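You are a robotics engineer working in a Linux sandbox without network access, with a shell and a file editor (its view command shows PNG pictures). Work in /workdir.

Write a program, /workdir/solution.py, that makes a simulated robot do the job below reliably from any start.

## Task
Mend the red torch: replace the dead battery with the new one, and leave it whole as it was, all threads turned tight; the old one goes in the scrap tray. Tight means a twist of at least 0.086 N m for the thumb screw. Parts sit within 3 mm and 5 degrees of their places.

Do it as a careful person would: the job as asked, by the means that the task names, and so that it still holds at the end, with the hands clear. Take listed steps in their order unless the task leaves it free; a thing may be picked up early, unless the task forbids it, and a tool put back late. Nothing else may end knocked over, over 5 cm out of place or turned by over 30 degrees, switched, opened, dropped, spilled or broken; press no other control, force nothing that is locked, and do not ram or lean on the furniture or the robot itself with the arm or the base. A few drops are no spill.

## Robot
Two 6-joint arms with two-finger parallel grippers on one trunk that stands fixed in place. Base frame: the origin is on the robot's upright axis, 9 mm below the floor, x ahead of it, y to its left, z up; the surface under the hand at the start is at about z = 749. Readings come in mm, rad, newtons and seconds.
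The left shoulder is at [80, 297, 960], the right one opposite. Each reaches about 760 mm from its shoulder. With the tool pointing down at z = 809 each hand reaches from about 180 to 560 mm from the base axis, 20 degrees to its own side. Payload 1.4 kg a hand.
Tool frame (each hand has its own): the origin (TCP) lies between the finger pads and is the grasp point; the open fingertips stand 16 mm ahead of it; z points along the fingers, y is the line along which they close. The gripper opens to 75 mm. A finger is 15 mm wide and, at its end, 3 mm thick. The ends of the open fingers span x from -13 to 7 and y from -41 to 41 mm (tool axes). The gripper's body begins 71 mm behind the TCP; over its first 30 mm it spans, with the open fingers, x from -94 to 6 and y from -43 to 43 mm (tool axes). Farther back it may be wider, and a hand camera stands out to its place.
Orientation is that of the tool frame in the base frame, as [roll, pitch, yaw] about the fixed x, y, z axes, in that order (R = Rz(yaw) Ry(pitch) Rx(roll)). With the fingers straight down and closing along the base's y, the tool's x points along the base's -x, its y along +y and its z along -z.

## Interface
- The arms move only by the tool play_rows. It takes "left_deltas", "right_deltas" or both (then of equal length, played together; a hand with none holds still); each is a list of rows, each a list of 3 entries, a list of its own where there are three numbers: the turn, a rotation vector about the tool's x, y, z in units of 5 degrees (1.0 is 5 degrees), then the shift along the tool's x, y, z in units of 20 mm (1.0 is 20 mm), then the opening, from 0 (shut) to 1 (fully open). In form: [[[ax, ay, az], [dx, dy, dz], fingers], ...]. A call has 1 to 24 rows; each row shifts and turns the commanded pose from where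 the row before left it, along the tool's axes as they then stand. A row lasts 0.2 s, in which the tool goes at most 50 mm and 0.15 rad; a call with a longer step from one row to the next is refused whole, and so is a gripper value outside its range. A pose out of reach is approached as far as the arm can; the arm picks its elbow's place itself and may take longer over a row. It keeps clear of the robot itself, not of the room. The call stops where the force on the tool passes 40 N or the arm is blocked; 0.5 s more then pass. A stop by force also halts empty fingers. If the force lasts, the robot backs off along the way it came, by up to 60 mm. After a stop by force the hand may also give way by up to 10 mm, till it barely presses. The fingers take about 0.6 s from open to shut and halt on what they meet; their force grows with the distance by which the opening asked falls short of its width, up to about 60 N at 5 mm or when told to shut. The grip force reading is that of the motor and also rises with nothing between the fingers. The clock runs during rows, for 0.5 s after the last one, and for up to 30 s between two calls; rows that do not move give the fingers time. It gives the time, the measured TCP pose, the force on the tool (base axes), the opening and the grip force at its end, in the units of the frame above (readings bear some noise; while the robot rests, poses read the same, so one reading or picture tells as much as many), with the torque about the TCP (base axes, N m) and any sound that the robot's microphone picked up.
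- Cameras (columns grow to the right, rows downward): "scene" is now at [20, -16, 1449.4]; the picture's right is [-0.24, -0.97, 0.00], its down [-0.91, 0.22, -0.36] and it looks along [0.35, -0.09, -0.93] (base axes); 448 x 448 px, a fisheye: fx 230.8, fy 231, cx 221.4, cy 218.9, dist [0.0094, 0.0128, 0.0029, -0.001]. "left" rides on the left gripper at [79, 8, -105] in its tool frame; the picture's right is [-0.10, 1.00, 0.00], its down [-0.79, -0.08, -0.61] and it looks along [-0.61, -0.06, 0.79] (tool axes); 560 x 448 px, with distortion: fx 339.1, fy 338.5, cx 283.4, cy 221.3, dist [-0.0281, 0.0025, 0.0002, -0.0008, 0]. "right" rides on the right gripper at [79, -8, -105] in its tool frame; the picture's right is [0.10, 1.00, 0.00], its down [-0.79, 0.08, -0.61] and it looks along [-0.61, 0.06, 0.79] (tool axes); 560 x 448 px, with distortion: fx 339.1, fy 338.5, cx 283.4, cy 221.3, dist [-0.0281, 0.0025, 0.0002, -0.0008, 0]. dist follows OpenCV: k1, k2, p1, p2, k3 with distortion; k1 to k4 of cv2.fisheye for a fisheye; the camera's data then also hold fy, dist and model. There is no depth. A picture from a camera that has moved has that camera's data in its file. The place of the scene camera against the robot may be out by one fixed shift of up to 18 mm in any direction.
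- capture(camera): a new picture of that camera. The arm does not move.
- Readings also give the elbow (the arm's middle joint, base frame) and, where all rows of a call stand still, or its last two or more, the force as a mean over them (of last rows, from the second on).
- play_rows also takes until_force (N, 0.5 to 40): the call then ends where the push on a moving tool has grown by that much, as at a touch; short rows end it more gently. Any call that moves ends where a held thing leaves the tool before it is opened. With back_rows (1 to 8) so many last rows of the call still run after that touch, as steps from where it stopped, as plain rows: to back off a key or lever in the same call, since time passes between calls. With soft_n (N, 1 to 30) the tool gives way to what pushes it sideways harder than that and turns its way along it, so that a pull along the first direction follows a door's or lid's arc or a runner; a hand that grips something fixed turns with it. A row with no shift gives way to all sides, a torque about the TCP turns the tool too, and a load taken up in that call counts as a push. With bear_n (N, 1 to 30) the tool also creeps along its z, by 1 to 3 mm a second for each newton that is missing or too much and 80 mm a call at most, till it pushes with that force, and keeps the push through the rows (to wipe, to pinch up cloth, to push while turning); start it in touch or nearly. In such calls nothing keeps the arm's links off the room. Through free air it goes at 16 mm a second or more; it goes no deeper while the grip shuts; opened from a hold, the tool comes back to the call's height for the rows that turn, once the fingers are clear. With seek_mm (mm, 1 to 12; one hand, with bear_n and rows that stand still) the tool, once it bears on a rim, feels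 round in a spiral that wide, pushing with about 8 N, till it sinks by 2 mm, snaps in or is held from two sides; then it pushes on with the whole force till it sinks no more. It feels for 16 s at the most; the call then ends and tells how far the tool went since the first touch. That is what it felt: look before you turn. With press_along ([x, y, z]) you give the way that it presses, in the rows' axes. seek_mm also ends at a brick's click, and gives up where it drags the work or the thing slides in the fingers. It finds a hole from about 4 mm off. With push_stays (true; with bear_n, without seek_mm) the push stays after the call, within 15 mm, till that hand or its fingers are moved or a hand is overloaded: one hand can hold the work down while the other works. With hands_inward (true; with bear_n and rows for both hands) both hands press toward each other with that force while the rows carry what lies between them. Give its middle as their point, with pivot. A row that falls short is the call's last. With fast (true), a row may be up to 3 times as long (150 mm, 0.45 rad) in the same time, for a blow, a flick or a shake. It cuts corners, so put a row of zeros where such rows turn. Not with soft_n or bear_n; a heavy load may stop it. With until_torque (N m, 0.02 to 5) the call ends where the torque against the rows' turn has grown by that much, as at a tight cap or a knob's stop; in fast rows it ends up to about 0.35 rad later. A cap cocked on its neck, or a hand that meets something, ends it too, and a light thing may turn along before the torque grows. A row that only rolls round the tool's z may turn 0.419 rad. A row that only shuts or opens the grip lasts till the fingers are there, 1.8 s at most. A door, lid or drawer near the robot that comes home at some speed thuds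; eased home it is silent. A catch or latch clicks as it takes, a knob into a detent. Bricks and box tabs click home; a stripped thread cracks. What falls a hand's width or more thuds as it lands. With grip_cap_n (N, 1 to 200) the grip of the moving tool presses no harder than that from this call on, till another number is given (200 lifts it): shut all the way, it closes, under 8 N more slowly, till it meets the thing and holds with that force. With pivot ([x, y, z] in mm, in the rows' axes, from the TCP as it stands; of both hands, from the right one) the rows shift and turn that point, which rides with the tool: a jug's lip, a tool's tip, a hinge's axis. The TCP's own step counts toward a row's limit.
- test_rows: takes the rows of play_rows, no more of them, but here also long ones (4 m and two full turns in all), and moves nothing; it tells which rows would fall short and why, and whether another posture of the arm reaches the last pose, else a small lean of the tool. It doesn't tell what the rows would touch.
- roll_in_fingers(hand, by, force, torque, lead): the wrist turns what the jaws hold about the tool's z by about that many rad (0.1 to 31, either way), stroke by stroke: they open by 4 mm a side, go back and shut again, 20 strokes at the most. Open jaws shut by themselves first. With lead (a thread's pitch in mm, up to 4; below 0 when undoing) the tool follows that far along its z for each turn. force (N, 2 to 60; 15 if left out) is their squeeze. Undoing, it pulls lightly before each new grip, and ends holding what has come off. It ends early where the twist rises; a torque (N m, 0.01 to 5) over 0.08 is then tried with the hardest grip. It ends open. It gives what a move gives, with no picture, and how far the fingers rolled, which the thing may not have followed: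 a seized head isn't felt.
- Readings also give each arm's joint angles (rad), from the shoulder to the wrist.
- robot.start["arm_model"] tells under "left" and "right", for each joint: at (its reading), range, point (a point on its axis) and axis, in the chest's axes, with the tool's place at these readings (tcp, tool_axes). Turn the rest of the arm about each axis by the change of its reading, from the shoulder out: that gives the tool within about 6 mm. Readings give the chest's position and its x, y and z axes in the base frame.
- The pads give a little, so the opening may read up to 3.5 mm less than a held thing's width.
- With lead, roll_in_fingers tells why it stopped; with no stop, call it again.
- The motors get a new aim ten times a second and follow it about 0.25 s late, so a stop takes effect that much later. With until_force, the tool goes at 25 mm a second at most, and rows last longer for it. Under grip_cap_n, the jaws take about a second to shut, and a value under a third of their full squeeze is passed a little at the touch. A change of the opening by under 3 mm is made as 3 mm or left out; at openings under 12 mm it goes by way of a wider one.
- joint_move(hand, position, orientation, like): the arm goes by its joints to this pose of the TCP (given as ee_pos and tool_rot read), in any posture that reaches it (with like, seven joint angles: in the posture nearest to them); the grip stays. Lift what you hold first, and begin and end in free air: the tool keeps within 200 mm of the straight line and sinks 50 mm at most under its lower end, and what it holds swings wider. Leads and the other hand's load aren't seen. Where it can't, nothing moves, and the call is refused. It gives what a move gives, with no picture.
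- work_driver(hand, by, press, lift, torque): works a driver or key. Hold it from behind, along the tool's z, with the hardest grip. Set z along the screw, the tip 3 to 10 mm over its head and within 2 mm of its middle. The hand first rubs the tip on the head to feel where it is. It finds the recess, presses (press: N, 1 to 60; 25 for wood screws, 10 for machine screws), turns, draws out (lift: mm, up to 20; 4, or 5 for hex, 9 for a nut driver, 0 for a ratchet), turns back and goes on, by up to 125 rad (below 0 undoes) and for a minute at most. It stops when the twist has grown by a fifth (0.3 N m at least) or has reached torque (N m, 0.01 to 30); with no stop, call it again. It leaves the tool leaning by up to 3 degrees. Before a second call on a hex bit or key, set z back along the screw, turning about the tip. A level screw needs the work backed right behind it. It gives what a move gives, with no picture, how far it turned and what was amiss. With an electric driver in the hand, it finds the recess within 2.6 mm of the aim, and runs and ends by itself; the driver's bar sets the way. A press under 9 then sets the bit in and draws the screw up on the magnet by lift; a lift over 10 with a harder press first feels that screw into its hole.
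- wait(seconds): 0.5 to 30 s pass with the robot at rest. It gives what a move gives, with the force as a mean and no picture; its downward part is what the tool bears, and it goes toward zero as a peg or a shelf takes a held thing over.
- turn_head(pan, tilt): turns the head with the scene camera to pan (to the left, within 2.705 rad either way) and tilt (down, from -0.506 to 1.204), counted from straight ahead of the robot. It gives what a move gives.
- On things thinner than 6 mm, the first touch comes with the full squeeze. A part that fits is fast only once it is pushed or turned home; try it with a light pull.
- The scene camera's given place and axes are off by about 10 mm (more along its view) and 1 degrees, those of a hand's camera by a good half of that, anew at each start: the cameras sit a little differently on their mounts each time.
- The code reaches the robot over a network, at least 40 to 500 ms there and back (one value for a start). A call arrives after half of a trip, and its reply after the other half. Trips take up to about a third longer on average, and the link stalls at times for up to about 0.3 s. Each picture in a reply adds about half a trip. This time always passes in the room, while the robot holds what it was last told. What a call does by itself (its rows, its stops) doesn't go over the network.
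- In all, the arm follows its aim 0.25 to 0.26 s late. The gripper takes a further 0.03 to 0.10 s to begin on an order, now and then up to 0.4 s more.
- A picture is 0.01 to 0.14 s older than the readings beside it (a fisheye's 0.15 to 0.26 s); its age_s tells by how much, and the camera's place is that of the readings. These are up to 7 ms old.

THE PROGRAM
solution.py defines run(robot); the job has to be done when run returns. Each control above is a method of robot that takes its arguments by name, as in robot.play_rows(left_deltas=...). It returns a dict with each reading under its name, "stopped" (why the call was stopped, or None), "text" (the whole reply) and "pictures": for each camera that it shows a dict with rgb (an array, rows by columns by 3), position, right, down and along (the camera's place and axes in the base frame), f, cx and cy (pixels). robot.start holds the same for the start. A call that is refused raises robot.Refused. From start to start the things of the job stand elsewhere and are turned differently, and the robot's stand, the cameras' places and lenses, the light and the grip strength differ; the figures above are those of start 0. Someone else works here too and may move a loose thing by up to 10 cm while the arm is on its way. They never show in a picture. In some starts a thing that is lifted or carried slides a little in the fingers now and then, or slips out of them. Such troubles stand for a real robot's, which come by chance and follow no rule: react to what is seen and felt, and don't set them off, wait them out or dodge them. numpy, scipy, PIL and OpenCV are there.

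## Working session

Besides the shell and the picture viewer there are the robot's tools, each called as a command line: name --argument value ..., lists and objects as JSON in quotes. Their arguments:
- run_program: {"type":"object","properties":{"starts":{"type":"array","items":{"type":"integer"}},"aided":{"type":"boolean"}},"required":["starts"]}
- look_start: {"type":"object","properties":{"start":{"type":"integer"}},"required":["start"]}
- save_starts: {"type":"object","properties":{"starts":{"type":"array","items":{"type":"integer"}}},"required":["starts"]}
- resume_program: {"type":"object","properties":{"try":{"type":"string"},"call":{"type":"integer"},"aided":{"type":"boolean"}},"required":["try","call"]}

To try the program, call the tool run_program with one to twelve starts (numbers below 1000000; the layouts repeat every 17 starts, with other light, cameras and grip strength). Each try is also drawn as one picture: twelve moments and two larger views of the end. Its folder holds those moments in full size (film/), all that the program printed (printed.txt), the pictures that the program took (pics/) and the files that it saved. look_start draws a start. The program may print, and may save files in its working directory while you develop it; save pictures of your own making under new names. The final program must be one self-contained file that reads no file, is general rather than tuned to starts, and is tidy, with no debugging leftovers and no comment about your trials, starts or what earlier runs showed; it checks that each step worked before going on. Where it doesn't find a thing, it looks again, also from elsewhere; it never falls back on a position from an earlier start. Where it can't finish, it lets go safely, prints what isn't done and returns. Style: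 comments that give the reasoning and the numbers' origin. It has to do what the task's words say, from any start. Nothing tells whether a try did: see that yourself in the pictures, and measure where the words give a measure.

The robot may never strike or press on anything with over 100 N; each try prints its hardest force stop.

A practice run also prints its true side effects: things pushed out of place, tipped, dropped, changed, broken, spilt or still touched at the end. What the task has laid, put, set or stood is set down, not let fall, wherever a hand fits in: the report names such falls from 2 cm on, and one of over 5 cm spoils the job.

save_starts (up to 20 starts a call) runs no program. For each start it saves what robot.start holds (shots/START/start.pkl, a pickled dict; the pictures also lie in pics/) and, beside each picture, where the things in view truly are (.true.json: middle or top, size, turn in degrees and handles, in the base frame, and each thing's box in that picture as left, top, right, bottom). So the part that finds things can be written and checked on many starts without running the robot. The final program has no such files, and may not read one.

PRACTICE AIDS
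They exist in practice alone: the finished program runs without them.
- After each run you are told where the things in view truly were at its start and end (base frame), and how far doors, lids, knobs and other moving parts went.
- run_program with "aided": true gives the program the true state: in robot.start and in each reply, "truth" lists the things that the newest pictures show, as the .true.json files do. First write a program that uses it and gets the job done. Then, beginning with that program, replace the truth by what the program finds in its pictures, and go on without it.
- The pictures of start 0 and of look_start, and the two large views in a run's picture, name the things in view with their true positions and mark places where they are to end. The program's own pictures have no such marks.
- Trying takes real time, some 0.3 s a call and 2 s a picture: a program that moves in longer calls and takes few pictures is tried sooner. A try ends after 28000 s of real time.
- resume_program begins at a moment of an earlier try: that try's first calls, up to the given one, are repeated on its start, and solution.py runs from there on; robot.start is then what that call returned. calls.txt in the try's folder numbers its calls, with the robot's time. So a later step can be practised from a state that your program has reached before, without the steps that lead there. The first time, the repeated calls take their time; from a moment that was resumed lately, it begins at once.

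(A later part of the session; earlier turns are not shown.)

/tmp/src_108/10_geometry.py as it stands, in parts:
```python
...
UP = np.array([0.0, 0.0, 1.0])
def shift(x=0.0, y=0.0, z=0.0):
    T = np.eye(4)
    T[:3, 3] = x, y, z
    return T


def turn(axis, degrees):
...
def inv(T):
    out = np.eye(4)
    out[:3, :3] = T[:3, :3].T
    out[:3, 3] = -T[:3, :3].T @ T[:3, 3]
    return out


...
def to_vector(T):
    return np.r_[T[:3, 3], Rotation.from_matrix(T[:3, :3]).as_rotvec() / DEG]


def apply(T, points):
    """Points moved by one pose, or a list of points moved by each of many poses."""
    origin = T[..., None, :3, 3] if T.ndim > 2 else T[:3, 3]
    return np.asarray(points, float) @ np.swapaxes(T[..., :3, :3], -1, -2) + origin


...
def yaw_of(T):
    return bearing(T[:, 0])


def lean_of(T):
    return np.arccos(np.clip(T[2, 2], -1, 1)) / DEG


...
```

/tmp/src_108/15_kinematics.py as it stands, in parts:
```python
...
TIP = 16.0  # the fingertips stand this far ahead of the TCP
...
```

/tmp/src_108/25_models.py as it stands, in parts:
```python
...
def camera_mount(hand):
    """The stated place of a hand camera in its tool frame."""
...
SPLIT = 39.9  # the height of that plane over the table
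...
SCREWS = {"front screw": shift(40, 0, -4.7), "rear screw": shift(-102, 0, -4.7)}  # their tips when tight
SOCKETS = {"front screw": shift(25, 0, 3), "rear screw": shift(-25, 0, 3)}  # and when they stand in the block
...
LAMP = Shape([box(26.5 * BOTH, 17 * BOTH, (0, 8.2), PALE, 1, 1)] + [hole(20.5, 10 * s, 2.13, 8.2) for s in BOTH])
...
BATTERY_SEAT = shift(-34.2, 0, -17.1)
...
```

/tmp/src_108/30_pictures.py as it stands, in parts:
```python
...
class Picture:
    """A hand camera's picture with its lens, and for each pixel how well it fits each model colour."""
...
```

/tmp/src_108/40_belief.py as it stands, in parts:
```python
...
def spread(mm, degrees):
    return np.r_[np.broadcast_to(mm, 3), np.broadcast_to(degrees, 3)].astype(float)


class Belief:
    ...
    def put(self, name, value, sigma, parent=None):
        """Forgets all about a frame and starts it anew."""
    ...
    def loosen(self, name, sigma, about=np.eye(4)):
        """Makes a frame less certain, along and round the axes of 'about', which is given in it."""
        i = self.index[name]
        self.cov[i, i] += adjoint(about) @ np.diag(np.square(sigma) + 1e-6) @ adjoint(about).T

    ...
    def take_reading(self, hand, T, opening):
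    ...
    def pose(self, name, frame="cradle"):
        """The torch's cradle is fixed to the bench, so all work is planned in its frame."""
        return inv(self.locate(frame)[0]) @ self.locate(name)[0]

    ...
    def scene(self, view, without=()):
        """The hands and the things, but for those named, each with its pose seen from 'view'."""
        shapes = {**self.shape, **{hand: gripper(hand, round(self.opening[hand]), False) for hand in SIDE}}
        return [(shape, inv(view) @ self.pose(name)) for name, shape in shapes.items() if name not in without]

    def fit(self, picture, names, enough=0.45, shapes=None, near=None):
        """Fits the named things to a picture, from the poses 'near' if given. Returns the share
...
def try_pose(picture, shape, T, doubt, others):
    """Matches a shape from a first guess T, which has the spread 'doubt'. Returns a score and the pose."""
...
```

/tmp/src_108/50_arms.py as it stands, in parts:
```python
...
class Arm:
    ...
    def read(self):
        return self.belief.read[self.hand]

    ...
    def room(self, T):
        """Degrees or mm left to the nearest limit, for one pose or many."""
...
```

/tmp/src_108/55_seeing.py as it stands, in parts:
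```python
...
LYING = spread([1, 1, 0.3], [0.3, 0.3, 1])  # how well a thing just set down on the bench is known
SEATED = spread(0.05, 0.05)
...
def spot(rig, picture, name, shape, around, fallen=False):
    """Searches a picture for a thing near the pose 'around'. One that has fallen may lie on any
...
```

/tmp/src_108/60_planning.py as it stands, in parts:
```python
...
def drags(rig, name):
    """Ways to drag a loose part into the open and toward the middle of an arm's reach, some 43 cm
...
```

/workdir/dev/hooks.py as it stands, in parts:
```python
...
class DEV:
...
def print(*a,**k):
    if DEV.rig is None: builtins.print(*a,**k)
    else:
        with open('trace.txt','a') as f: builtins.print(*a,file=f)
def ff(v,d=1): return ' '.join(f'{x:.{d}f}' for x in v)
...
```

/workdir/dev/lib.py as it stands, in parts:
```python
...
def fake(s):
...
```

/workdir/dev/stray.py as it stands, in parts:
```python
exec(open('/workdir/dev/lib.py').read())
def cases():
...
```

```bash
cd /workdir && cat src/70*.py; tail -12 runs/108_start902/calls.txt | cut -c1-120; ls runs/108_start902/pics | tail -3
```

```text
# ---------------------------------------------------------------------------------------------
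# Taking parts up and setting them down
# ---------------------------------------------------------------------------------------------

PADS = shift(-1, 0, TIP - 4)  # where the pads bear on a part, in the tool frame


def lies_flat(T):
    """Whether a part at the pose T lies upright on the bench itself."""
    return lean_of(T) < 9 and T[2, 3] < 8


def off_seat(belief, name):
    return to_vector(inv(PARTS[name].seat) @ belief.pose(name, "body"))


def unmoved(arm, name):
    """Looks whether a loose thing still is where it was, unless that is hidden from here. If it
    isn't, it is searched for."""
    rig, belief, shape = arm.rig, arm.belief, arm.belief.shape[name]
    before, picture = belief.pose(name), see(arm)
    view = belief.pose(picture.camera)
    X = apply(inv(view) @ before, shape.skin)
    shown = picture.shows(picture.project(X)) & (cast(belief.scene(view, [name]), unit(X))[0] > norm(X))
    if belief.rides_on(name, ["body"]) or name in PARTS and shown.mean() < 0.45:
        return True
    belief.loosen(name, LYING)
    fallen = not lies_flat(before)
    enough = (0.75 if fallen else 0.55) * 0.7 ** rig.false_alarms.count(name)
    seen = belief.fit(picture, [name], enough) >= enough or spot(rig, picture, name, shape, before, fallen)
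    if not seen:
        find(rig, name, shape, before, name in PARTS)
    stayed = norm(to_vector(inv(before) @ belief.pose(name))) < 8
    if stayed and not seen:  # it shows poorly from here, so less is asked of the next look
        rig.false_alarms.append(name)
    return seen and stayed


def drag(name, arm, T, step):
    """Drags a loose part with the fingertips, which grip its top better than the bench does its foot."""
    belief, push = arm.belief, 3 + 2 * PARTS[name].weight
    dev_say("drag", arm.hand, step[:2, 3], to_vector(T))  #DEV
    go(arm, raised(T, 35), 0)
    if unmoved(arm, name):
        arm.settle(raised(T, 6), 1)
        arm.press(T, -push * UP)
        arm.press(step @ T, push * (0.3 * unit(step[:3, 3]) - UP))
        arm.press(raised(step @ T, 10), 0 * UP, 12)
        belief.put(name, step @ belief.pose(name), 4 * LYING, "cradle")
        arm.move(raised(step @ T, 50))
        unmoved(arm, name)
        dev_true(name.split()[0])  #DEV


def plan_or_drag(rig, name, goals, care):
    """Plans a part's way. One that has got under the torch's handle or head, or to where the jaws
    don't get round it, is first dragged clear."""
    belief = rig.belief

    def plan_after(step):
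        X = apply(inv(belief.pose("body")) @ step, belief.skin(name, "cradle"))
        with contextlib.suppress(Trouble):
            if min(BODY.gap(X + height * UP) for height in range(0, 41, 5)) > 4:
                return plan(rig, name, goals, care, moved=step)
        return []

    for _ in range(4):
        moves = plan_after(shift()) if lies_flat(belief.pose(name)) else plan(rig, name, goals, care)
        if moves:
            return moves
        ways = list(itertools.islice(drags(rig, name), 12))
        if not ways:
            break
        drag(name, *next((way for way in ways if plan_after(way[2])), ways[0]))
    raise Trouble(f"no hand can take the {name} from where it lies to where it has to go")


def reach_for(rig, name, goals=None, care=1):
    """Plans a part's way and brings the open jaws round it. Returns the moves."""
    belief = rig.belief
    for _ in range(6):
        moves = plan_or_drag(rig, name, goals, care)
        arm, reach, _, _, part, jaws = moves[0]
        above = part.shape.points[:, 2].max() - part.grip[1] + 6
        go(arm, raised(belief.pose(name) @ reach, above + 28), jaws)
        if unmoved(arm, name):
            arm.move(raised(belief.pose(name) @ reach, above))
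            if unmoved(arm, name):
                arm.settle(raised(belief.pose(name) @ reach, above), 2)
                arm.settle(belief.pose(name) @ reach, 1)
                return moves
    raise Trouble(f"the {name} doesn't stay where it is seen")


def holding(arm):
    """Whether the opening suits the held part's width, within the 3 mm that the pads give."""
    return abs(arm.opening - arm.held_width) < 3


def take_hold(move, name, squeeze=None):
    """Shuts the jaws, which centre the part between them and turn it square."""
    arm, belief, part = move.arm, move.arm.belief, move.part
    arm.grip(0, squeeze or part.squeeze)
    for _ in range(2):
        if 0.4 < arm.opening - part.width < 10:  # friction holds it askew
            arm.grip(min(arm.opening + 6, FULL_OPENING))
            arm.grip(0)
    if abs(arm.opening - part.width) > 3:
        arm.grip(move.jaws)
        if belief.parent[name] == "cradle":
            arm.rig.lost.add(name)
        raise Trouble(f"the jaws didn't get hold of the {name}")
    kept = from_vector(to_vector(belief.pose(name, arm.hand) @ move.reach) * [1, 0, 1, 0, 1, 0])
    belief.put(name, kept @ inv(move.grasp), SEATED, arm.hand)
    belief.loosen(name, spread([1, 0.15, 0.8], [0.25, 0.6, 0.3]), move.grasp @ PADS)
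    arm.held, arm.held_width, belief.load[arm.hand] = name, part.width, part.weight
    arm.rig.false_alarms.clear()


def watch(arm):
    """Looks at the torch and at how the held part sits in the fingers, where it may have slid."""
    belief, name = arm.belief, arm.held
    if not holding(arm):
        raise Trouble(f"the {name} has slipped out")
    # Right over the body, the cover hides all of it but a glossy sliver, which would mislead a fit.
    hidden = name == "cover" and norm(belief.pose(name, "body")[:2, 3]) < 20
    picture = arm.look() if hidden else see(arm)
    pads, slide = inv(belief.value[name]) @ PADS, spread([1, 0, 1], [0, 1.5, 0])
    belief.loosen(name, 0.4 * slide, pads)
    enough = 0.7 if PARTS[name].weight > 1 else 0.4  # a heavy part swings far once it slides
    share = belief.fit(picture, [name], enough)
    if share < enough:
        guesses = [PADS @ turn("y", angle) @ inv(pads) for angle in range(-30, 31, 10)]
        if not belief.refit(picture, name, guesses, spread([3, 0.5, 3], [2, 4.5, 2]), pads, max(share + 0.12, 0.55)):
            belief.fit(picture, [name])


def open_jaws(arm, onto, sigma):
    """Opens the jaws with no strain left in the arm, so that the hand doesn't jump."""
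    belief, name = arm.belief, arm.held
    belief.load[arm.hand] = 0.0
    arm.press(arm.pose, 0 * UP, 12)
    belief.attach(name, onto, sigma)
    arm.held = None
    arm.grip(min(arm.opening + RELEASE, FULL_OPENING))


def let_go(arm, onto, sigma):
    open_jaws(arm, onto, sigma)
    if abs(arm.pose[2, 1]) > 0.3:  # the part leans on the lower finger, which eases it down
        arm.move(arm.pose @ shift(0, 0, -20), 3)
    arm.move(raised(arm.pose, 45))


def hand_gap(arm, place):
    """The room that the hand has with the held part at a place, the way the part now sits in the fingers."""
    T = place @ inv(arm.belief.value[arm.held])
    return Space(arm.rig, [arm.hand]).gap(apply(T, hand_points(arm.hand, round(arm.opening))))


def place_nearby(arm):
    """A free place on the bench where the hand can leave what it holds."""
    belief, name = arm.belief, arm.held
    places, cost = free_places(arm.rig, name, [])
    places = places @ as_it_lies(name, belief.pose(name))[1]
    tools = places @ inv(belief.value[name])
    cost += norm((tools - arm.pose)[:, :3, 3]) / 100 + 10 * ramp(arm.room(tools), 8, -20)
    cost += [10 * ramp(hand_gap(arm, place), 12, -4) for place in places]
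    return places[cost.argmin()]


def lower(arm, goal, onto=None):
    """Carries the held part to a place on the bench, or in a thing, which may get moved meanwhile."""
    belief, name = arm.belief, arm.held
    place = inv(belief.pose(onto or "cradle")) @ goal
    for _ in range(4):
        if not onto and hand_gap(arm, place) < 0:  # the part has slid since the place was chosen
            place = place_nearby(arm)
        go(arm, raised(belief.pose(onto or "cradle") @ place, 36 if onto else 20) @ inv(belief.value[name]))
        watch(arm)
        if unmoved(arm, onto) if onto else hand_gap(arm, place) >= 0:
            break
    T = belief.pose(onto or "cradle") @ place @ inv(belief.value[name])
    if arm.room(T) < -25:
        raise Trouble(f"the place for the {name} is out of reach")
    arm.move(raised(T, 8), 15)
    belief.load[arm.hand] = 0.0
    arm.press(raised(T, -2), -1.0 * UP)
    if apply(arm.pose - T, arm.point)[2] > 7:
        arm.rig.bench.rule_out(belief.pose(name))
        raise Trouble(f"something is in the way under the {name}")


def set_down(arm, goal, onto=None):
    name = arm.held
    lower(arm, goal, onto)
    let_go(arm, "cradle", LYING + spread(1, [1, 3, 1]))
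    if name not in arm.rig.lost:  # else it will be searched for anyway
        unmoved(arm, name)


def fetch(rig, name, goals=None, care=1, unseat=take_hold):
    """Takes a part up, by way of other places if need be, so that it can go to one of the goals.
    Returns that last move. 'unseat' takes it out of the torch."""
    for _ in range(6):
        move, *more = reach_for(rig, name, goals, care)
        (unseat if rig.belief.parent[name] == "body" else take_hold)(move, name)
        if not more:
            return move
        set_down(move.arm, move.goal)
    raise Trouble(f"the {name} doesn't get to where it has to go")


class Fitting:
    """The held part on its way into a seat, which is given in the frame of another thing."""

    def __init__(self, arm, frame, seat):
        self.arm, self.belief, self.name, self.frame, self.seat = arm, arm.belief, arm.held, frame, seat

    def tool(self, height, x=0.0, y=0.0):
        """The tool's pose with the part that far from its seat."""
        return self.belief.pose(self.frame) @ shift(x, y, height) @ self.seat @ inv(self.belief.value[self.name])

    @property
    def offset(self):
        return (self.belief.pose(self.name, self.frame) - self.seat)[:3, 3]

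    @property
    def height(self):
        return self.offset[2]

    def sink(self, height, within, twist=0):
        """Lowers the part to a height. The arm lands within about a millimetre; if the part
        catches on the way, it is rubbed lightly across the spot till it drops in."""
        self.arm.press(self.tool(height), 0 * UP, 3)
        caught = self.height
        dev_say("down", caught)  #DEV
        if caught > height + within:
            star = [r * turn("z", a + twist)[:2, 0] for a in (0, 60, 120) for r in (1, 2, 1, 0, -1, -2, -1, 0)]
            self.arm.drive([(self.tool(caught, *2.5 * p), -1.1 * UP, None) for p in star])
            self.arm.press(self.tool(height), 0 * UP)
            dev_say("rubbed", self.height)  #DEV
        return self.height < height + within

    def enter(self, rim):
        """Brings the part over its seat and down past the height 'rim', where it can catch."""
        arm = self.arm
        go(arm, self.tool(rim + 22))
        watch(arm)
        for attempt in range(5):
            arm.settle(self.tool(rim + 5), 0.8)
            watch(arm)
            arm.settle(self.tool(rim + 3), 0.6)
            dev_say("hover", inv(self.seat) @ self.belief.pose(self.name, self.frame))  #DEV
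            if self.height > rim + 9:
                raise Trouble(f"something is in the way of the {self.name}")
            if norm(self.offset[:2]) > 6:  # farther than the rubbing reaches
                continue
            # The first step is short, so that a part that catches isn't turned in the fingers.
            if all(self.sink(max(rim - depth, 1.5), 3.2, 25 * attempt) for depth in (5, 9)):
                return
            jolted(self.belief)
        raise Trouble(f"the {self.name} doesn't go in")


def drawn_out(arm):
    """How far the held part is over its seat. A part that sticks brings the torch up with it,
    which then hangs on the hand with about 4 N."""
    belief, part = arm.belief, PARTS[arm.held]
    belief.loosen("body", spread([2, 1, 4], [3, 3, 0.5]))
    see(arm)
    height = Fitting(arm, "body", part.seat).height
    dev_say("out", height, belief.pose("body"))  #DEV
    jolted(belief)
    return height if arm.push[2] < 2.8 + part.weight else 0
356 580.5 s joint_move
357 582.0 s joint_move
358 582.9 s joint_move
359 584.4 s joint_move
360 585.2 s joint_move
361 586.7 s joint_move
362 587.5 s joint_move
363 589.1 s joint_move
364 589.9 s joint_move
365 591.4 s joint_move
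366 592.3 s joint_move
367 597.4 s play_rows
387_left.png
391_right.json
391_right.png
```

```bash
cd /workdir && python3 - <<'E'
import glob,cv2,numpy as np
f=sorted(glob.glob('runs/108_start902/pics/*.png'));print([x[-13:] for x in f[-8:]])
im=[cv2.resize(cv2.imread(x),(448,358)) for x in f[-6:]]
cv2.imwrite('/tmp/o.png',np.vstack([np.hstack(im[:3]),np.hstack(im[3:])]))
E
sed -n '/^PARTS/,/^}/p' src/25*.py; sed -n '335,352p' runs/108_start902/calls.txt | tr '\n' ';'
```

```text
['/355_left.png', '/359_left.png', '/371_left.png', '/373_left.png', '/383_left.png', '/385_left.png', '/387_left.png', '391_right.png']
PARTS = {
    "body": Part(BODY, shift(), 55.8, 3.0, 55, (-15, -9), (0, 0)),
    "cover": Part(COVER, shift(), 55.8, 1.5, 30, (0, 5), (-140, -150)),
    "clip": Part(CLIP, CLIP_SEAT, 17.7, 0.1, 30, (0, 10), (0, -120)),
    "lamp": Part(LAMP, shift(-0.2, 0, 12.7), 33.8, 0.2, 30, (8, 2.5), (-110, 130)),
    "keeper": Part(KEEPER, shift(-77.6, 0, 13.2), 21.6, 0.1, 40, (5, 2.5), (-150, 100)),
    "dead battery": Part(DEAD_BATTERY, BATTERY_SEAT, 43.6, 2.8, 50, (0, 19), (30, -140), (0, 12, 24, 33)),
    "new battery": Part(BATTERY, BATTERY_SEAT, 43.6, 2.8, 50, (0, 19), (30, -140), (0, 12, 24, 33)),
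    **{name: Part(SCREW, T, 17, 0.1, 25, (0, 37), (-195, 0)) for name, T in SCREWS.items()},
}
335 503.4 s play_rows;336 504.8 s play_rows;337 506.3 s play_rows;338 507.7 s play_rows;339 509.4 s play_rows;340 510.4 s play_rows;341 510.6 s capture;342 513.2 s play_rows;343 513.3 s capture;344 517.1 s play_rows;345 517.2 s capture;346 542.1 s play_rows;347 547.8 s play_rows;348 547.9 s capture;349 572.8 s joint_move;350 573.9 s play_rows;351 574.9 s play_rows;352 575.8 s joint_move;
```

View /tmp/o.png

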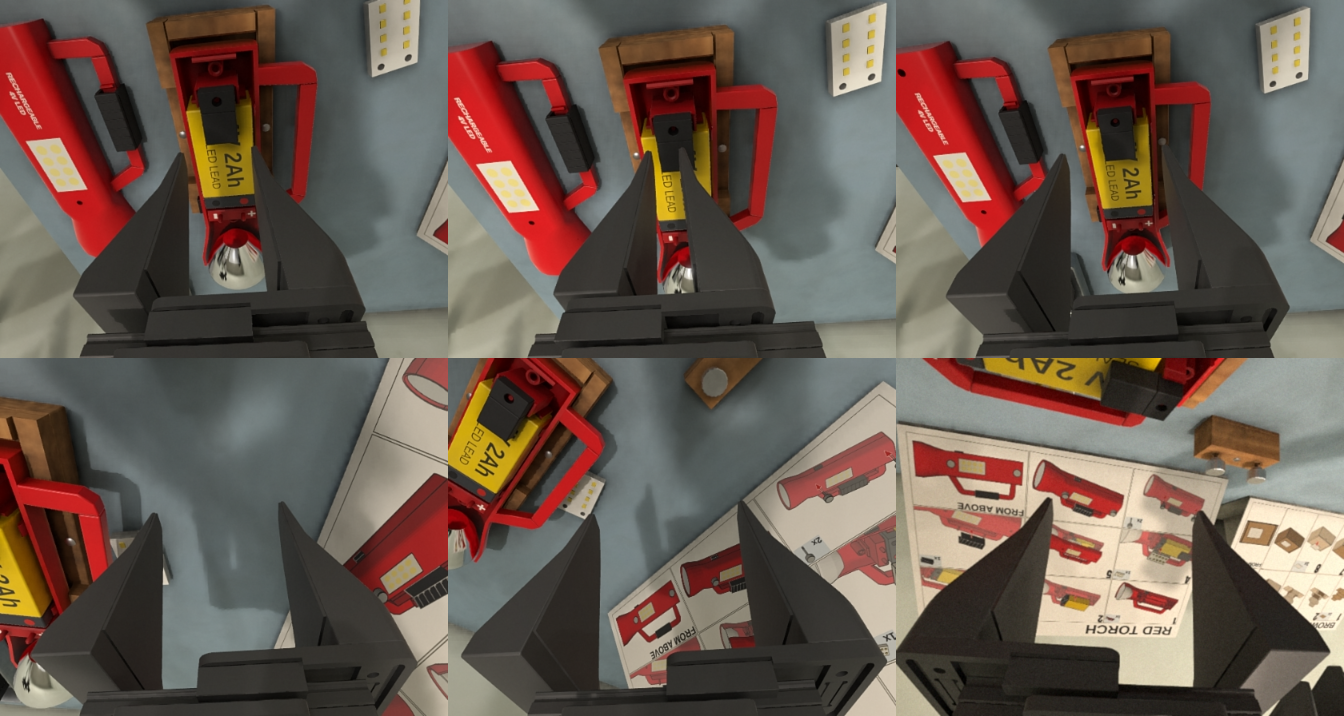

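save_starts --starts '[902]'

```text
shots/902: start.pkl, pics/000_scene.true.json, pics/000_right.true.json, pics/000_left.true.json
```

```bash
cd /workdir && sed -n '/^def hand_points/,/^class Arm/p' src/50*.py; sed -n '/^class Space/,/^class Rig/p' src/50*.py; grep -n "HANDLE\|handle" src/25*.py
```

```text
class Space:
    """The things that a hand has to keep clear of: all but those named and what rides on them."""

    def __init__(self, rig, without):
        self.things = [(shape, inv(rig.belief.pose(name)))
                       for name, shape in rig.belief.shape.items() if not rig.belief.rides_on(name, without)]
        self.things += [(LEAFLET, inv(T)) for T in rig.bench.leaflets]

    def gap(self, points):
        return min((shape.gap(apply(T, points)) for shape, T in self.things), default=40)


class Arm:
    """One arm. It is told true poses in the cradle's frame and commands what leads there. Its
    joints are springs, so a push is set by how far the command lies beyond the tool."""

    def __init__(self, rig, hand):
        self.rig, self.hand, self.belief = rig, hand, rig.belief
        self.command = self.read  # rows count from the last commanded pose
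        self.jaws = FULL_OPENING
        self.lag = np.zeros(6)  # degrees by which the joints lately came to rest off their command
        self.lead = np.zeros(6)  # degrees by which they were last sent further against friction
        self.intent = self.pose, 0 * UP  # the pose and the push last asked for
        self.held, self.held_width = None, 0.0
        self.shortfalls = 0

    @property
    def read(self):
        return self.belief.read[self.hand]

    @property
    def pose(self):
        return self.belief.pose(self.hand)

    @property
    def base(self):
        return inv(self.belief.value["cradle"])

    @property
    def shoulder(self):
        return apply(self.base, shoulder(self.hand))

    @property
    def opening(self):
        return self.belief.opening[self.hand]

    @property
    def point(self):
        """What has to be in the right place, in the tool frame: the held part's foot or the fingertips."""
        return self.belief.value[self.held][:3, 3] if self.held else TIP * UP

    def joints(self, T):
        return inverse(self.hand, inv(self.base) @ T @ inv(self.belief.value[self.hand]), LEAST_BEND)

    def room(self, T):
        """Degrees or mm left to the nearest limit, for one pose or many."""
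        q, stretch = self.joints(T)
        q = np.stack([q, q - self.belief.value[self.hand + " offsets"]])  # true and as read
        balls = apply(T, HAND_BALLS[:, :3])
        x, _, z = np.moveaxis(apply(inv(self.base), balls), -1, 0)
        gaps = np.min([x - CHEST_X - HAND_BALLS[:, 4] * ramp(z, BEAM_TOP + 50, BEAM_TOP), WALL_X - balls[..., 0],
                       self.rig.bench.from_leaflets(balls)], axis=0) - HAND_BALLS[:, 3]
        return np.min([np.minimum(q - JOINT_LOW, JOINT_HIGH - q).min((0, -1)), stretch, gaps.min(-1)], axis=0)

    def balls(self, T):
        """Middles and radii of balls that cover the arm's links (the first 18), its hand and its load."""
        joints = apply(self.base, forward(self.hand, self.joints(T)[0])[1])
        links = np.linspace(joints[1:4], joints[2:5], 6).reshape(-1, 3)
        load = apply(T, self.belief.skin(self.held, self.hand)) if self.held else links[:0]
        return (np.vstack([links, apply(T, HAND_BALLS[:, :3]), load]),
                np.r_[np.full(len(links), 50), HAND_BALLS[:, 3], np.full(len(load), 30)])

    def surface(self, heights=(0,)):
        """Points on the hand as it stands, raised by each of the heights, for distance queries."""
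        X = apply(self.pose, hand_points(self.hand, round(self.opening)))
        return KDTree(np.vstack([X + height * UP for height in heights]))

    def apart(self, T, other_pose, hands=True):
        """The gap between the arms. That between the hands can be left out: their balls are coarse."""
        (A, a), (B, b) = self.balls(T), self.rig.other(self).balls(other_pose)
        gaps = norm(A[:, None] - B) - a[:, None] - b
        return gaps.min() if hands else min(gaps[:18].min(), gaps[:, :18].min())

    def give(self, q):
        """The degrees that each joint gives way for each newton that the fingertips exert."""
        return torques(self.hand, q, TIP * UP) @ self.base[:3, :3].T / STIFFNESS[:, None]

    def aim(self, T, push):
        """The joint angles to command so that the tool exerts the force 'push' at T."""
        # Where the arm is too short the tool leans: each degree brings the wrist about 4 mm nearer.
        point = apply(T, self.point)
        pivot = shift(*point) @ turn("z", bearing(point - self.shoulder))
        T = pivot @ turn("y", np.clip(self.joints(T)[1] / 4, -8, 0)) @ inv(pivot) @ T
        q = true = self.joints(T)[0]
        for _ in range(5):
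            error = self.belief.misreading(self.hand, q)[0]
            q = np.clip(true - error, JOINT_LOW, JOINT_HIGH)
        if norm(q + error - true) > 0.01:
            # The other joints make up for one at its limit, at the cost of the tool's direction.
            J = jacobian(self.hand, true, self.point) * spread(1, 0.5)[:, None]
            q = lsq_linear(J, J @ (true - error), (JOINT_LOW, JOINT_HIGH), "bvls").x
            if apply(self.base @ forward(self.hand, q + error)[0], self.point)[2] < min(point[2], 150) - 12:
                raise Trouble(f"the {self.hand} arm can't get there")
        return q - self.lag + self.give(q) @ (push + self.belief.load[self.hand] * UP)

    def strain(self):
        """How far the joints lie behind their command beyond lag, friction and load, and their give."""
        q = inverse(self.hand, self.read)[0]
        give = self.give(q)
        idle_lag = self.lag - self.lead - give[:, 2] * self.belief.load[self.hand]
        behind = inverse(self.hand, self.command)[0] - q + idle_lag
        # A nearly straight elbow can bend by degrees without moving the tool, which is no strain.
        bending = unit(np.array([0, 1, -2, 1, 0, 0]))
        return behind - ramp(q[2] - FOREARM_BEND, 35, 20) * (behind @ bending) * bending, give

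    @property
    def push(self):
        """The force that the tool exerts. The springs tell it far better than the motors do."""
        strain, give = self.strain()
        return np.linalg.lstsq(give, strain, rcond=None)[0]

    @property
    def twist(self):
        """The torque in N m that the tool exerts about the upright, clockwise from above. It winds
        up the springs of shoulder and wrist in series."""
        wound = jacobian(self.hand, inverse(self.hand, self.read)[0]) @ self.strain()[0]
        return -wound[5] / (1 / STIFFNESS[0] + 1 / STIFFNESS[-1])

    def play(self, steps, **options):
        """Plays rows through a list of (command, opening)."""
        limits = (140, 25) if options.get("fast") else (48, 8.5)  # just under a row's
        starts = [self.command] + [T for T, _ in steps]
        steps = [(P, jaws) for start, (T, jaws) in zip(starts, steps) for P in line(start, T, *limits)]
        for first in range(0, len(steps), 24):
            rows, poses = [], [self.command]
            for T, jaws in steps[first:first + 24]:
                v = to_vector(inv(poses[-1]) @ T).round(5)
                rows.append([(v[3:] / 5).tolist(), (v[:3] / 20).tolist(), float(jaws) / FULL_OPENING])
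                poses.append(T)
            self.command = poses[-1]  #DEV
            reply = self.rig.call("play_rows", **{self.hand + "_deltas": rows}, **options)
            self.command, self.jaws = poses[-1], jaws
            short = re.search(r"out of reach.*?row (\d+).*?short by ([\d.]+) mm", reply["text"])
            if reply["stopped"]:
                self.command = self.read
            elif short:
                A, B = poses[int(short[1]) - 1:][:2]
                self.command = between(B, A, min(float(short[2]) / (norm((B - A)[:3, 3]) + 0.1), 1))
                self.shortfalls += 1
            else:
                continue
            if short or inverse(self.hand, self.read)[0][2] < FOREARM_BEND + 10:
                self.relax()
            self.intent = self.pose, 0 * UP
            raise Trouble(f"the {self.hand} arm {reply['stopped'] or 'is out of reach'}")

    def relax(self):
        """Commands the pose that the tool has. A stop does that by itself, but after a row that falls
        short the command is uncertain, and a straight elbow might go on to bend the wrong way."""
        q = np.clip(inverse(self.hand, self.read, 10)[0], JOINT_LOW, JOINT_HIGH)
        T = forward(self.hand, q)[0]
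        with contextlib.suppress(Trouble):
            reply = self.rig.call("joint_move", hand=self.hand, position=T[:3, 3].tolist(),
                                  orientation=Rotation.from_matrix(T[:3, :3]).as_euler("xyz").tolist(),
                                  like=(np.insert(q, 2, 0) * DEG).tolist())
            self.command = self.read if reply["stopped"] else T

    def drive(self, points, **options):
        """Goes through a list of (pose, push, opening). Each joint is sent further by what
        friction holds it back."""
        steps, last, self.lead = [], inverse(self.hand, self.read)[0], np.zeros(6)
        for T, push, jaws in points:
            q = self.aim(T, push)
            self.lead, last = np.clip(self.lead + 2 * (q - last), -FRICTION, FRICTION), q
            steps.append((forward(self.hand, np.clip(q + self.lead, JOINT_LOW, JOINT_HIGH))[0],
                          self.jaws if jaws is None else jaws))
        self.intent = points[-1][:2]
        self.play(steps, **options)

    def follow(self, poses, jaws=None):
        """Moves through free air, and learns the joints' lag from where they come to rest."""
        self.drive([(T, 0 * UP, jaws) for T in poses])
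        self.lag = np.clip(self.lag - 0.35 * self.strain()[0], -2.5, 2.5)

    def move(self, T, mm=25.0, jaws=None):
        self.follow(line(self.pose, T, mm, 7), jaws)

    def settle(self, T, within=0.8, tries=4):
        """Moves to T again and again, since friction stops the arm short. Height matters least."""
        for _ in range(tries):
            miss = apply(self.pose - T, self.point)
            if norm(miss * [1, 1, 0.5]) < within:
                break
            self.move(T, 12)

    def press(self, T, push, mm=6.0, **options):
        """Moves in touch with something, to T or as far toward it as the force 'push' gets."""
        start, before = self.intent
        n = len(line(start, T, mm, 3)) + int(3 * norm(push - before) / mm)  # the arm gives about 3 mm a newton
        shares = np.arange(1, n + 1) / n
        self.drive([(between(start, T, s), before + (push - before) * s, None) for s in shares], **options)

    def grip(self, jaws, force=None):
        self.play([(self.command, jaws)] * 2, **({} if force is None else {"grip_cap_n": force}))

    def detour(self, way, points):
        """The way bent round the other arm, the chest, the wall and the leaflets, as smoothly as
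        can be. 'points' lie on the hand and its load."""
        other = self.rig.other(self)
        other_pose, other_hand = other.pose, other.surface()

        def danger(T):
            # The robot refuses to go on where its arms come within 35 to 45 mm of each other.
            X = apply(T, points)
            gaps = [other_hand.query(X)[0].min() - 70, self.apart(T, other_pose, False) - 55,
                    self.rig.bench.from_leaflets(X).min() - 30, WALL_X - X[:, 0].max(), self.room(T)]
            return -np.minimum(gaps, 0).sum() / 20

        if not any(map(danger, way[1:-1])):
            return way
        bends = np.vstack([ring(0, 1)] + [ring(radius, 8) for radius in (20, 45, 75, 115, 170)])
        bends = np.array([(x, y, z) for z in (0, 50, 100) for x, y in bends])  # leaflets lean back, so height helps
        jerk = norm((bends[:, None] - bends) / (80, 80, 50)) ** 2
        costs, routes = np.where(jerk[0] > 0, np.inf, 0), [way[:1]] * len(bends)
        for T in way[1:-1]:
            options, arriving = [shift(*by) @ T for by in bends], costs[:, None] + jerk
            costs = arriving.min(0) + bends[:, 2] / 500 + [danger(P) ** 2 for P in options]
            routes = [routes[k] + [P] for k, P in zip(arriving.argmin(0), options)]
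        return routes[(costs + jerk[0]).argmin()] + way[-1:]

    def travel(self, goal, jaws=None):
        """To 'goal' with all joints turning evenly, which keeps them in range. The way is lifted
        just enough to clear the things, so what slips out has little height to fall."""
        jaws = self.jaws if jaws is None else jaws
        space, base = Space(self.rig, [self.hand]), self.base
        least = self.opening if self.held else 0
        points = [hand_points(self.hand, round(max(width, least))) for width in (self.jaws, jaws)]
        points = np.vstack(points + ([self.belief.skin(self.held, self.hand)] if self.held else []))

        def lift(T):
            X = apply(T, points)
            lowest = max(0, (np.where(self.rig.bench.cluttered(X), 42, 18) - X[:, 2]).max())
            return next((h for h in lowest + np.arange(0, 150, 5) if space.gap(X + h * UP) > 15), 150)

        a, b = (inverse(self.hand, inv(base) @ T, LEAST_BEND)[0] for T in (self.pose, goal))
        n = int(max(np.abs(b - a).max() / 7, np.abs(b - a)[:3].max() / 4)) + 2
        way = self.detour([base @ forward(self.hand, q)[0] for q in np.linspace(a, b, n)], points)
        # Each lift begins a step early, lasts a step longer and then slopes off.
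        steps = np.abs(np.arange(n)[:, None] - np.arange(n))
        lifts = (np.array([lift(T) for T in way]) - 20 * np.maximum(steps - 1, 0)).max(1)
        if lifts[0] > 12:
            self.move(raised(way[0], lifts[0]))
        self.follow([raised(T, h) for T, h in zip(way[1:-1], lifts[1:])] + [raised(goal, lifts[-1])]
                    + line(raised(goal, lifts[-1]), goal, 25, 7), jaws)

    def view(self, point, distance, pitch=0.0, swing=0.0):
        """A pose from which the camera sees a point just short of the fingertips."""
        yaw = bearing(point - self.shoulder) + swing
        poses = []
        for lean in np.arange(pitch, 56, 5):
            T = turn("z", -swing) @ pointing(yaw, lean) @ turn("z", -swing)
            T = shift(*(point - apply(T @ camera_mount(self.hand), distance * unit(np.array([0, -0.25, 1]))))) @ T
            poses.append(raised(T, max(0, 130 - T[2, 3])))
        return poses[np.minimum(self.room(np.array(poses)), 8).argmax()]

    def look(self):
        return Picture(self.rig.call("capture", camera=self.hand)["pictures"][self.hand], self.hand, self.belief)


class Rig:
63:# it: x toward the lens, y toward the handle, z up.
77:    handle = ([(-100.5, 24), (-88.2, 24), (-86.1, 56), (-88.1, 67.6), (-98.5, 62.5)],
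81:            + [prism(outline, (1.5, 9.2), RED) for outline in handle])
```

```bash
cd /workdir && sed -n '1,60p;76,82p' src/25*.py; cat > /tmp/d1.py <<'E'
exec(open('/workdir/dev/lib.py').read())
rig=fake(902);b=rig.belief
b.put('body',shift(5,0,SPLIT),SEATED,'cradle')
b.put('cover',shift(-20,-148,0),SEATED,'cradle');b.put('lamp',shift(-15.8,81.2)@turn('z',14),SEATED,'cradle')
for n in SCREWS: b.put(n,SOCKETS[n],SEATED,'block')
b.put('new battery',BATTERY_SEAT,SEATED,'body');b.put('dead battery',b.pose('tray'),SEATED,'cradle')
builtins.print([(ff(T[:2,3],0),round(yaw_of(T))) for T in rig.bench.leaflets],SPLIT)
t=time.time()
for arm,T,step in itertools.islice(drags(rig,'lamp'),6): builtins.print(arm.hand,ff(apply(T,TIP*UP),0),round(lean_of(T@turn('y',180))),ff(step[:2,3],0),round(arm.room(T)))
builtins.print(time.time()-t)
E
python3 /tmp/d1.py
```

```text
# ---------------------------------------------------------------------------------------------
# The gripper and the things of the job. Dimensions were measured from many-view pictures.
# ---------------------------------------------------------------------------------------------

BOTH = np.array([-1.0, 1.0])


def camera_mount(hand):
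    """The stated place of a hand camera in its tool frame."""
    s = SIDE[hand]
    right, along = unit(np.array([-0.0978 * s, 0.9952, 0])), unit(np.array([-0.6091, -0.0598 * s, 0.7908]))
    T = shift(79.26, 7.03, -103.7) if hand == "left" else shift(79.62, -7.62, -104.95)
    T[:3, :3] = Rotation.from_matrix(np.c_[right, np.cross(along, right), along]).as_matrix()
    return T


def finger(with_rack):
    """One finger, its pad at y = 0 and its back toward +y. One of the two carries a rack on
    the camera's side."""
    kink = [(5.8, 0.33, -9.4), (-33.2, 0.9, -16.1), (-33.2, 5.9, -16.1), (6.87, 7.03, -12.4)]
    tip = [(x, y + t, z) for x, y, z in ((5.8, 0, 16), (-4.95, 0, 16), (-15.3, -0.2, 4)) for t in (0, 2.78)]
    back = [(6.7, 22.73, -50.1), (4.7, 24.43, -60.7)] if with_rack else [(6.8, 24.62, -54.3), (6.9, 24.54, -62.4)]
    out = [Solid(tip + kink, DARK), Solid(kink + back + [(5.8, 1, -61), (-75, 3.5, -63), (-75, 23.5, -63)], DARK)]
    if with_rack:
        out += [box((1.57, 7.95), (-33, 22), (-64.82, -72), DARK), box((-20, 9), (-36.5, 26), (-66, -80), UNSURE, 0)]
    return out


@functools.lru_cache(maxsize=None)
def gripper(hand, opening, with_edges):
    """The gripper as a shape to fit, or without edges as a mask that is half a millimetre larger."""
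    solids = [box((-94, 0.18), 42.6 * BOTH, (-71.03, -110), DARK)]
    for s in (1, -1):
        solids += [Solid((f.points + [0, opening / 2 + 0.41, 0]) * [1, s, 1], f.colour, f.outline)
                   for f in finger(s == SIDE[hand])]
    if not with_edges:
        solids = [Solid(f.points + 0.5 * np.sign(f.points - f.points.mean(0)), UNSURE, 0) for f in solids]
    return Shape(solids)


@functools.lru_cache(maxsize=None)
def hand_points(hand, opening):
    """Points on the whole hand, from the fingertips to the wrist, for keeping it clear of things."""
    points = []
    for z in (16, 10, 4, -4, -12, -22, -34, -44, -52, -65):
        back = np.interp(z, (-52, -35, -16, 16), (-94, -55, -33, -5))
        thickness = np.interp(z, (-50, -12, 4), (24, 7, 3))
        points += [(x, s * (opening / 2 + y), z) for x in np.linspace(back, 6, int(2 - back / 25))
                   for y in (0, thickness) for s in BOTH]
    points += itertools.product(np.linspace(-94, 6, 5), np.linspace(-43, 43, 4), (-71, -95))
    points += [(u - 44, v, z) for u, v in ring(30, 8) for z in (-130, -165, -200)]
    points += [(x, 0, -120) for x in (5, 30, 55)]  # the camera's rod, then its housing
    return np.vstack([points, apply(camera_mount(hand), box(11 * BOTH, 11 * BOTH, (-30, -4), DARK).points)])


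# Middle and radius of balls round wrist, camera, gripper and fingers. They keep ahead of the
# robot's chest (base frame) and short of the wall at the bench's end (cradle's frame). The last
# number is how much more each needs beside the beam that carries the shoulders.
HAND_BALLS = np.array([(*WRIST, 62, 0), (85, 0, -125, 36, 18), (-50, 0, -80, 58, 25), (0, 0, -10, 50, 25)])
CHEST_X, BEAM_TOP, WALL_X = 148, 920, 352
              arch(98.5, 38.6, 38.6, 38.6), arch(113.5, 38.8, 38.8, 38.8)]
    handle = ([(-100.5, 24), (-88.2, 24), (-86.1, 56), (-88.1, 67.6), (-98.5, 62.5)],
              [(-88.1, 56), (18.2, 56), (18.2, 67.6), (-88.1, 67.6)],
              [(33.3, 24), (48.7, 24), (24.3, 64.5), (18.2, 67.6), (13.8, 56)])
    return ([Solid(a + b, RED) for a, b in zip(arches, arches[1:])]
            + [prism(outline, (1.5, 9.2), RED) for outline in handle])

[('-70 216', 3), ('-580 264', 0)] 39.9
left -27 86 8 0 -49 49 33
left -23 88 8 0 -35 61 32
left -9 91 8 20 18 68 59
left -18 90 8 20 -18 68 58
left -5 90 8 20 35 61 59
left -2 89 8 20 49 49 59
0.7582478523254395
```

```bash
cd /workdir && sed -n '/^class Belief/,/^def try_pose/p' src/40*.py; cat runs/108_start902/pics/387_left.json | tr -d ' \n' | cut -c1-700
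```

```text
class Belief:
    """A tree of frames with one joint covariance. A hand's frame hangs on its arm, whose true
    joint angles are the read ones plus an offset, a sag under the hand's weight and a trim that
    shifts the tool. Every picture therefore also calibrates the arm that took it."""

    PLAY = spread(0.6, 0.18)  # what that arm model leaves over: backlash and reading noise

    def __init__(self):
        self.value, self.parent, self.index, self.shape = {}, {}, {}, {}
        self.cov = np.zeros((0, 0))
        self.read, self.opening, self.load = {}, {}, dict.fromkeys(SIDE, 0.0)
        self.put("cradle", np.eye(4), spread(0, 0))
        for hand in SIDE:
            # The tool is stated to lie 2 to 6 degrees and some mm off its reading; the light wrist
            # joints get most of that. The sag is in degrees per N m.
            self.put(hand + " offsets", np.zeros(6), [0.7, 0.7, 0.8, 3.2, 3, 3])
            self.put(hand + " sag", np.array([0, 0.05, 0.2, 0.65, 1, 0]), [0, 0.08, 0.1, 0.2, 0.6, 0])
            self.put(hand + " trim", np.array([4.0, 0, 3, 0, 0, 0]), spread(6, 0))
            self.put(hand, np.eye(4), self.PLAY)
            self.put(hand + " camera", camera_mount(hand), spread([3.5, 3.5, 6], 0.35), hand)
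            # The trim about cancels the offsets where the tool points down straight ahead.
            tie, trim = np.eye(len(self.cov)), self.index[hand + " trim"].start
            tie[trim:trim + 3, self.index[hand + " offsets"]] = -jacobian(hand, [0, 15, 100, 65, 90, 0])[:3]
            self.cov = tie @ self.cov @ tie.T

    def put(self, name, value, sigma, parent=None):
        """Forgets all about a frame and starts it anew."""
        if name not in self.index:
            self.index[name] = slice(len(self.cov), len(self.cov) + 6)
            self.cov = np.pad(self.cov, (0, 6))
        self.value[name], self.parent[name] = value, parent
        self.cov[self.index[name]] = self.cov[:, self.index[name]] = 0
        self.loosen(name, sigma)

    def loosen(self, name, sigma, about=np.eye(4)):
        """Makes a frame less certain, along and round the axes of 'about', which is given in it."""
        i = self.index[name]
        self.cov[i, i] += adjoint(about) @ np.diag(np.square(sigma) + 1e-6) @ adjoint(about).T

    def attach(self, name, parent, sigma):
        self.put(name, self.pose(name, parent), sigma, parent)

    def take_reading(self, hand, T, opening):
        step = to_vector(inv(self.read.get(hand, T)) @ T)
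        way = norm(step[:3]) + 3 * norm(step[3:])
        if way > 0.05:
            # The play found at one place holds less the farther the hand goes from there.
            kept, i = 0.85 * np.exp(-way / 120), self.index[hand]
            self.value[hand] = from_vector(kept * to_vector(self.value[hand]))
            self.cov[i] *= kept
            self.cov[:, i] *= kept
            self.loosen(hand, self.PLAY * np.sqrt(1 - kept ** 2))
        self.read[hand], self.opening[hand] = T, opening

    def burden(self, hand, q):
        """The joints' torques from the hand's weight, some 13 N just below the wrist, and its load."""
        return -13 * torques(hand, q, WRIST + 35 * UP)[:, 2] - self.load[hand] * torques(hand, q, TIP * UP)[:, 2]

    def misreading(self, hand, q):
        """True less read joint angles, and how that changes with the filter's state."""
        trim = np.linalg.solve(jacobian(hand, q), np.diag([1.0, 1, 1, 0, 0, 0]))
        error, J = trim @ self.value[hand + " trim"], np.zeros((6, len(self.cov)))
        # Toward full stretch the trim fades, as it moves no joint by more than 10 degrees.
        k = np.abs(error).argmax()
        if abs(error[k]) > 10:
            fade = 10 / abs(error[k])
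            error, trim = fade * error, fade * (trim - np.outer(error / error[k], trim[k]))
        J[:, self.index[hand + " trim"]] = trim
        for term, slope in ((" offsets", np.eye(6)), (" sag", np.diag(self.burden(hand, q)))):
            error += slope @ self.value[hand + term]
            J[:, self.index[hand + term]] = slope
        return error, J

    def arm(self, hand):
        """Where the tool is by its reading, before play, and the Jacobian of that."""
        q = inverse(hand, self.read[hand], 1)[0]
        error, J = self.misreading(hand, q)
        T, points, axes = forward(hand, q + error)
        return T @ inv(forward(hand, q)[0]) @ self.read[hand], np.c_[np.cross(points, axes) * DEG, axes].T @ J

    def locate(self, name):
        """A frame's pose in the base frame, and how it moves there with the filter's state."""
        if name is None:
            return np.eye(4), np.zeros((6, len(self.cov)))
        T, J = self.arm(name) if name in SIDE else self.locate(self.parent[name])
        T = T @ self.value[name]
        J[:, self.index[name]] = adjoint(T)
        return T, J

    def pose(self, name, frame="cradle"):
        """The torch's cradle is fixed to the bench, so all work is planned in its frame."""
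        return inv(self.locate(frame)[0]) @ self.locate(name)[0]

    def relative(self, name, frame):
        """The pose in another frame, and its Jacobian in the thing's own axes."""
        (T, J), (F, JF) = self.locate(name), self.locate(frame)
        return inv(F) @ T, adjoint(inv(T)) @ (J - JF)

    def sigma(self, name, frame):
        J = self.relative(name, frame)[1]
        return np.sqrt(np.diag(J @ self.cov @ J.T))

    def rides_on(self, name, carriers):
        return name is not None and (name in carriers or self.rides_on(self.parent[name], carriers))

    def skin(self, name, frame):
        """Points on a thing and on all that rides on it."""
        return np.vstack([apply(self.pose(other, frame), shape.skin)
                          for other, shape in self.shape.items() if self.rides_on(other, [name])])

    def scene(self, view, without=()):
        """The hands and the things, but for those named, each with its pose seen from 'view'."""
        shapes = {**self.shape, **{hand: gripper(hand, round(self.opening[hand]), False) for hand in SIDE}}
        return [(shape, inv(view) @ self.pose(name)) for name, shape in shapes.items() if name not in without]

    def fit(self, picture, names, enough=0.45, shapes=None, near=None):
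        """Fits the named things to a picture, from the poses 'near' if given. Returns the share
        of their edges that it shows, and learns from it only if that is enough."""
        shapes = shapes or [self.shape[name] for name in names]
        poses, jacobians = zip(*(self.relative(name, picture.camera) for name in names))
        # Only the things' poses before the camera are searched. The rest of the state follows
        # by its correlation with them.
        J = np.vstack(jacobians)
        root = np.linalg.cholesky(J @ self.cov @ J.T + 1e-6 * np.eye(len(J)))

        def whitened(goals):
            rest = [to_vector(inv(self.pose(name, picture.camera)) @ T) for name, T in zip(names, goals)]
            return np.linalg.solve(root.T @ root + 0.01 * np.eye(len(J)), root.T @ np.concatenate(rest))

        others = self.scene(self.pose(picture.camera), names)
        match = Match(picture, shapes, poses, root, others, near and whitened(near))
        share = match.share * (ramp(match.filling(), 0.3, 0.6) if len(names) == 1 and match.share else 1)
        dev_fit(self, picture, names, match, root @ match.z, share, enough)  #DEV
        if share >= enough:
            gain = np.linalg.solve(root, J @ self.cov).T
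            self.cov = self.cov - gain @ (np.eye(len(J)) - np.linalg.inv(match.information)) @ gain.T
            self.cov = (self.cov + self.cov.T) / 2
            self.correct(gain @ match.z)
            # A large correction is not quite linear: a second step lands on the fitted poses.
            self.correct(gain @ whitened(match.poses))
        return share

    def refit(self, picture, name, guesses, sigma, about=np.eye(4), enough=0.5):
        """Fits a thing from several guesses at its pose in its parent's frame, and keeps the best."""
        parent, old = self.parent[name], (self.value[name], self.cov.copy())

        def share(guess, enough=np.inf):
            self.put(name, guess, spread(0.1, 0.1), parent)
            self.loosen(name, sigma, about)
            return self.fit(picture, [name], enough)

        if share(max(guesses, key=share), enough) >= enough:
            return True
        self.value[name], self.cov = old
        return False

    def correct(self, step):
        for name, i in self.index.items():
            old = self.value[name]
            self.value[name] = old + step[i] if old.ndim == 1 else old @ from_vector(step[i])


def try_pose(picture, shape, T, doubt, others):
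{"position":[371.6,329.0,1002.2],"right":[0.08,0.9966,0.0234],"down":[0.8076,-0.0786,0.5845],"along":[0.5843,-0.0279,-0.811],"f":339.1,"cx":283.4,"cy":221.3,"fy":338.5,"dist":[-0.0281,0.0025,0.0002,-0.0008,0],"model":"radial","age_s":0.038}
```

```bash
cd /workdir && cat > /tmp/d2.py <<'E'
exec(open('/workdir/dev/lib.py').read())
rig=fake(902);b=rig.belief;DEV.verbose=False
def load(f,op=75):
    d=json.load(open(f[:-3]+'json'));d['rgb']=cv2.imread(f)[...,::-1];h=f.split('_')[-1][:-4]
    C=np.eye(4);C[:3,:3]=Rotation.from_matrix(np.c_[d['right'],d['down'],d['along']]).as_matrix();C[:3,3]=d['position']
    b.take_reading(h,C@inv(camera_mount(h)),op);return Picture(d,h,b)
F=[f for f in sorted(glob.glob('runs/108_start902/pics/*.png')) if 'scene' not in f]
b.loosen('cradle',spread(5,1))
for f in F[:16]:
    p=load(f);s=b.fit(p,['cradle','block','body','cover','clip'],0.55)
b.put('body',shift(5,0,SPLIT),LYING,'cradle')
b.put('cover',shift(-20,-148,0),SEATED,'cradle');b.put('lamp',shift(-100,130),SEATED,'cradle')
for n in SCREWS: b.put(n,SOCKETS[n],SEATED,'block')
b.put('new battery',BATTERY_SEAT,SEATED,'body');b.put('dead battery',b.pose('tray'),SEATED,'cradle')
for f,op in zip(F[-4:],(63,63,75,75)):
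    p=load(f,op);s=b.fit(p,['cradle','block','body']);b.put('lamp',shift(-100,130),SEATED,'cradle')
    view=b.pose(p.camera)
    sc,T=try_pose(p,LAMP,inv(view)@shift(-15.8,81.2)@turn('z',14),spread([4,4,2],[1,1,5]),b.scene(view,['lamp']))
    r=spot(rig,p,'lamp',LAMP,shift(-100,130),op==75)
    builtins.print('##',f[-13:],round(s,2),'true',round(sc,2),ff((view@T)[:3,3],0),'spot',r,ff(to_vector(b.pose('lamp')),0))
E
python3 /tmp/d2.py | grep "##\|spot"
```

```text
## /383_left.png 0.83 true 0.0 -17 79 -0 spot True -100 131 -0 0 -0 15
## /385_left.png 0.78 true 0.33 -10 80 1 spot True 66 236 -0 -0 0 4
## /387_left.png 0.85 true 1.0 -16 81 -0 spot False -100 130 0 0 0 0
## 391_right.png 0.81 true 0.0 -16 81 0 spot True 24 247 0 0 -0 3
```

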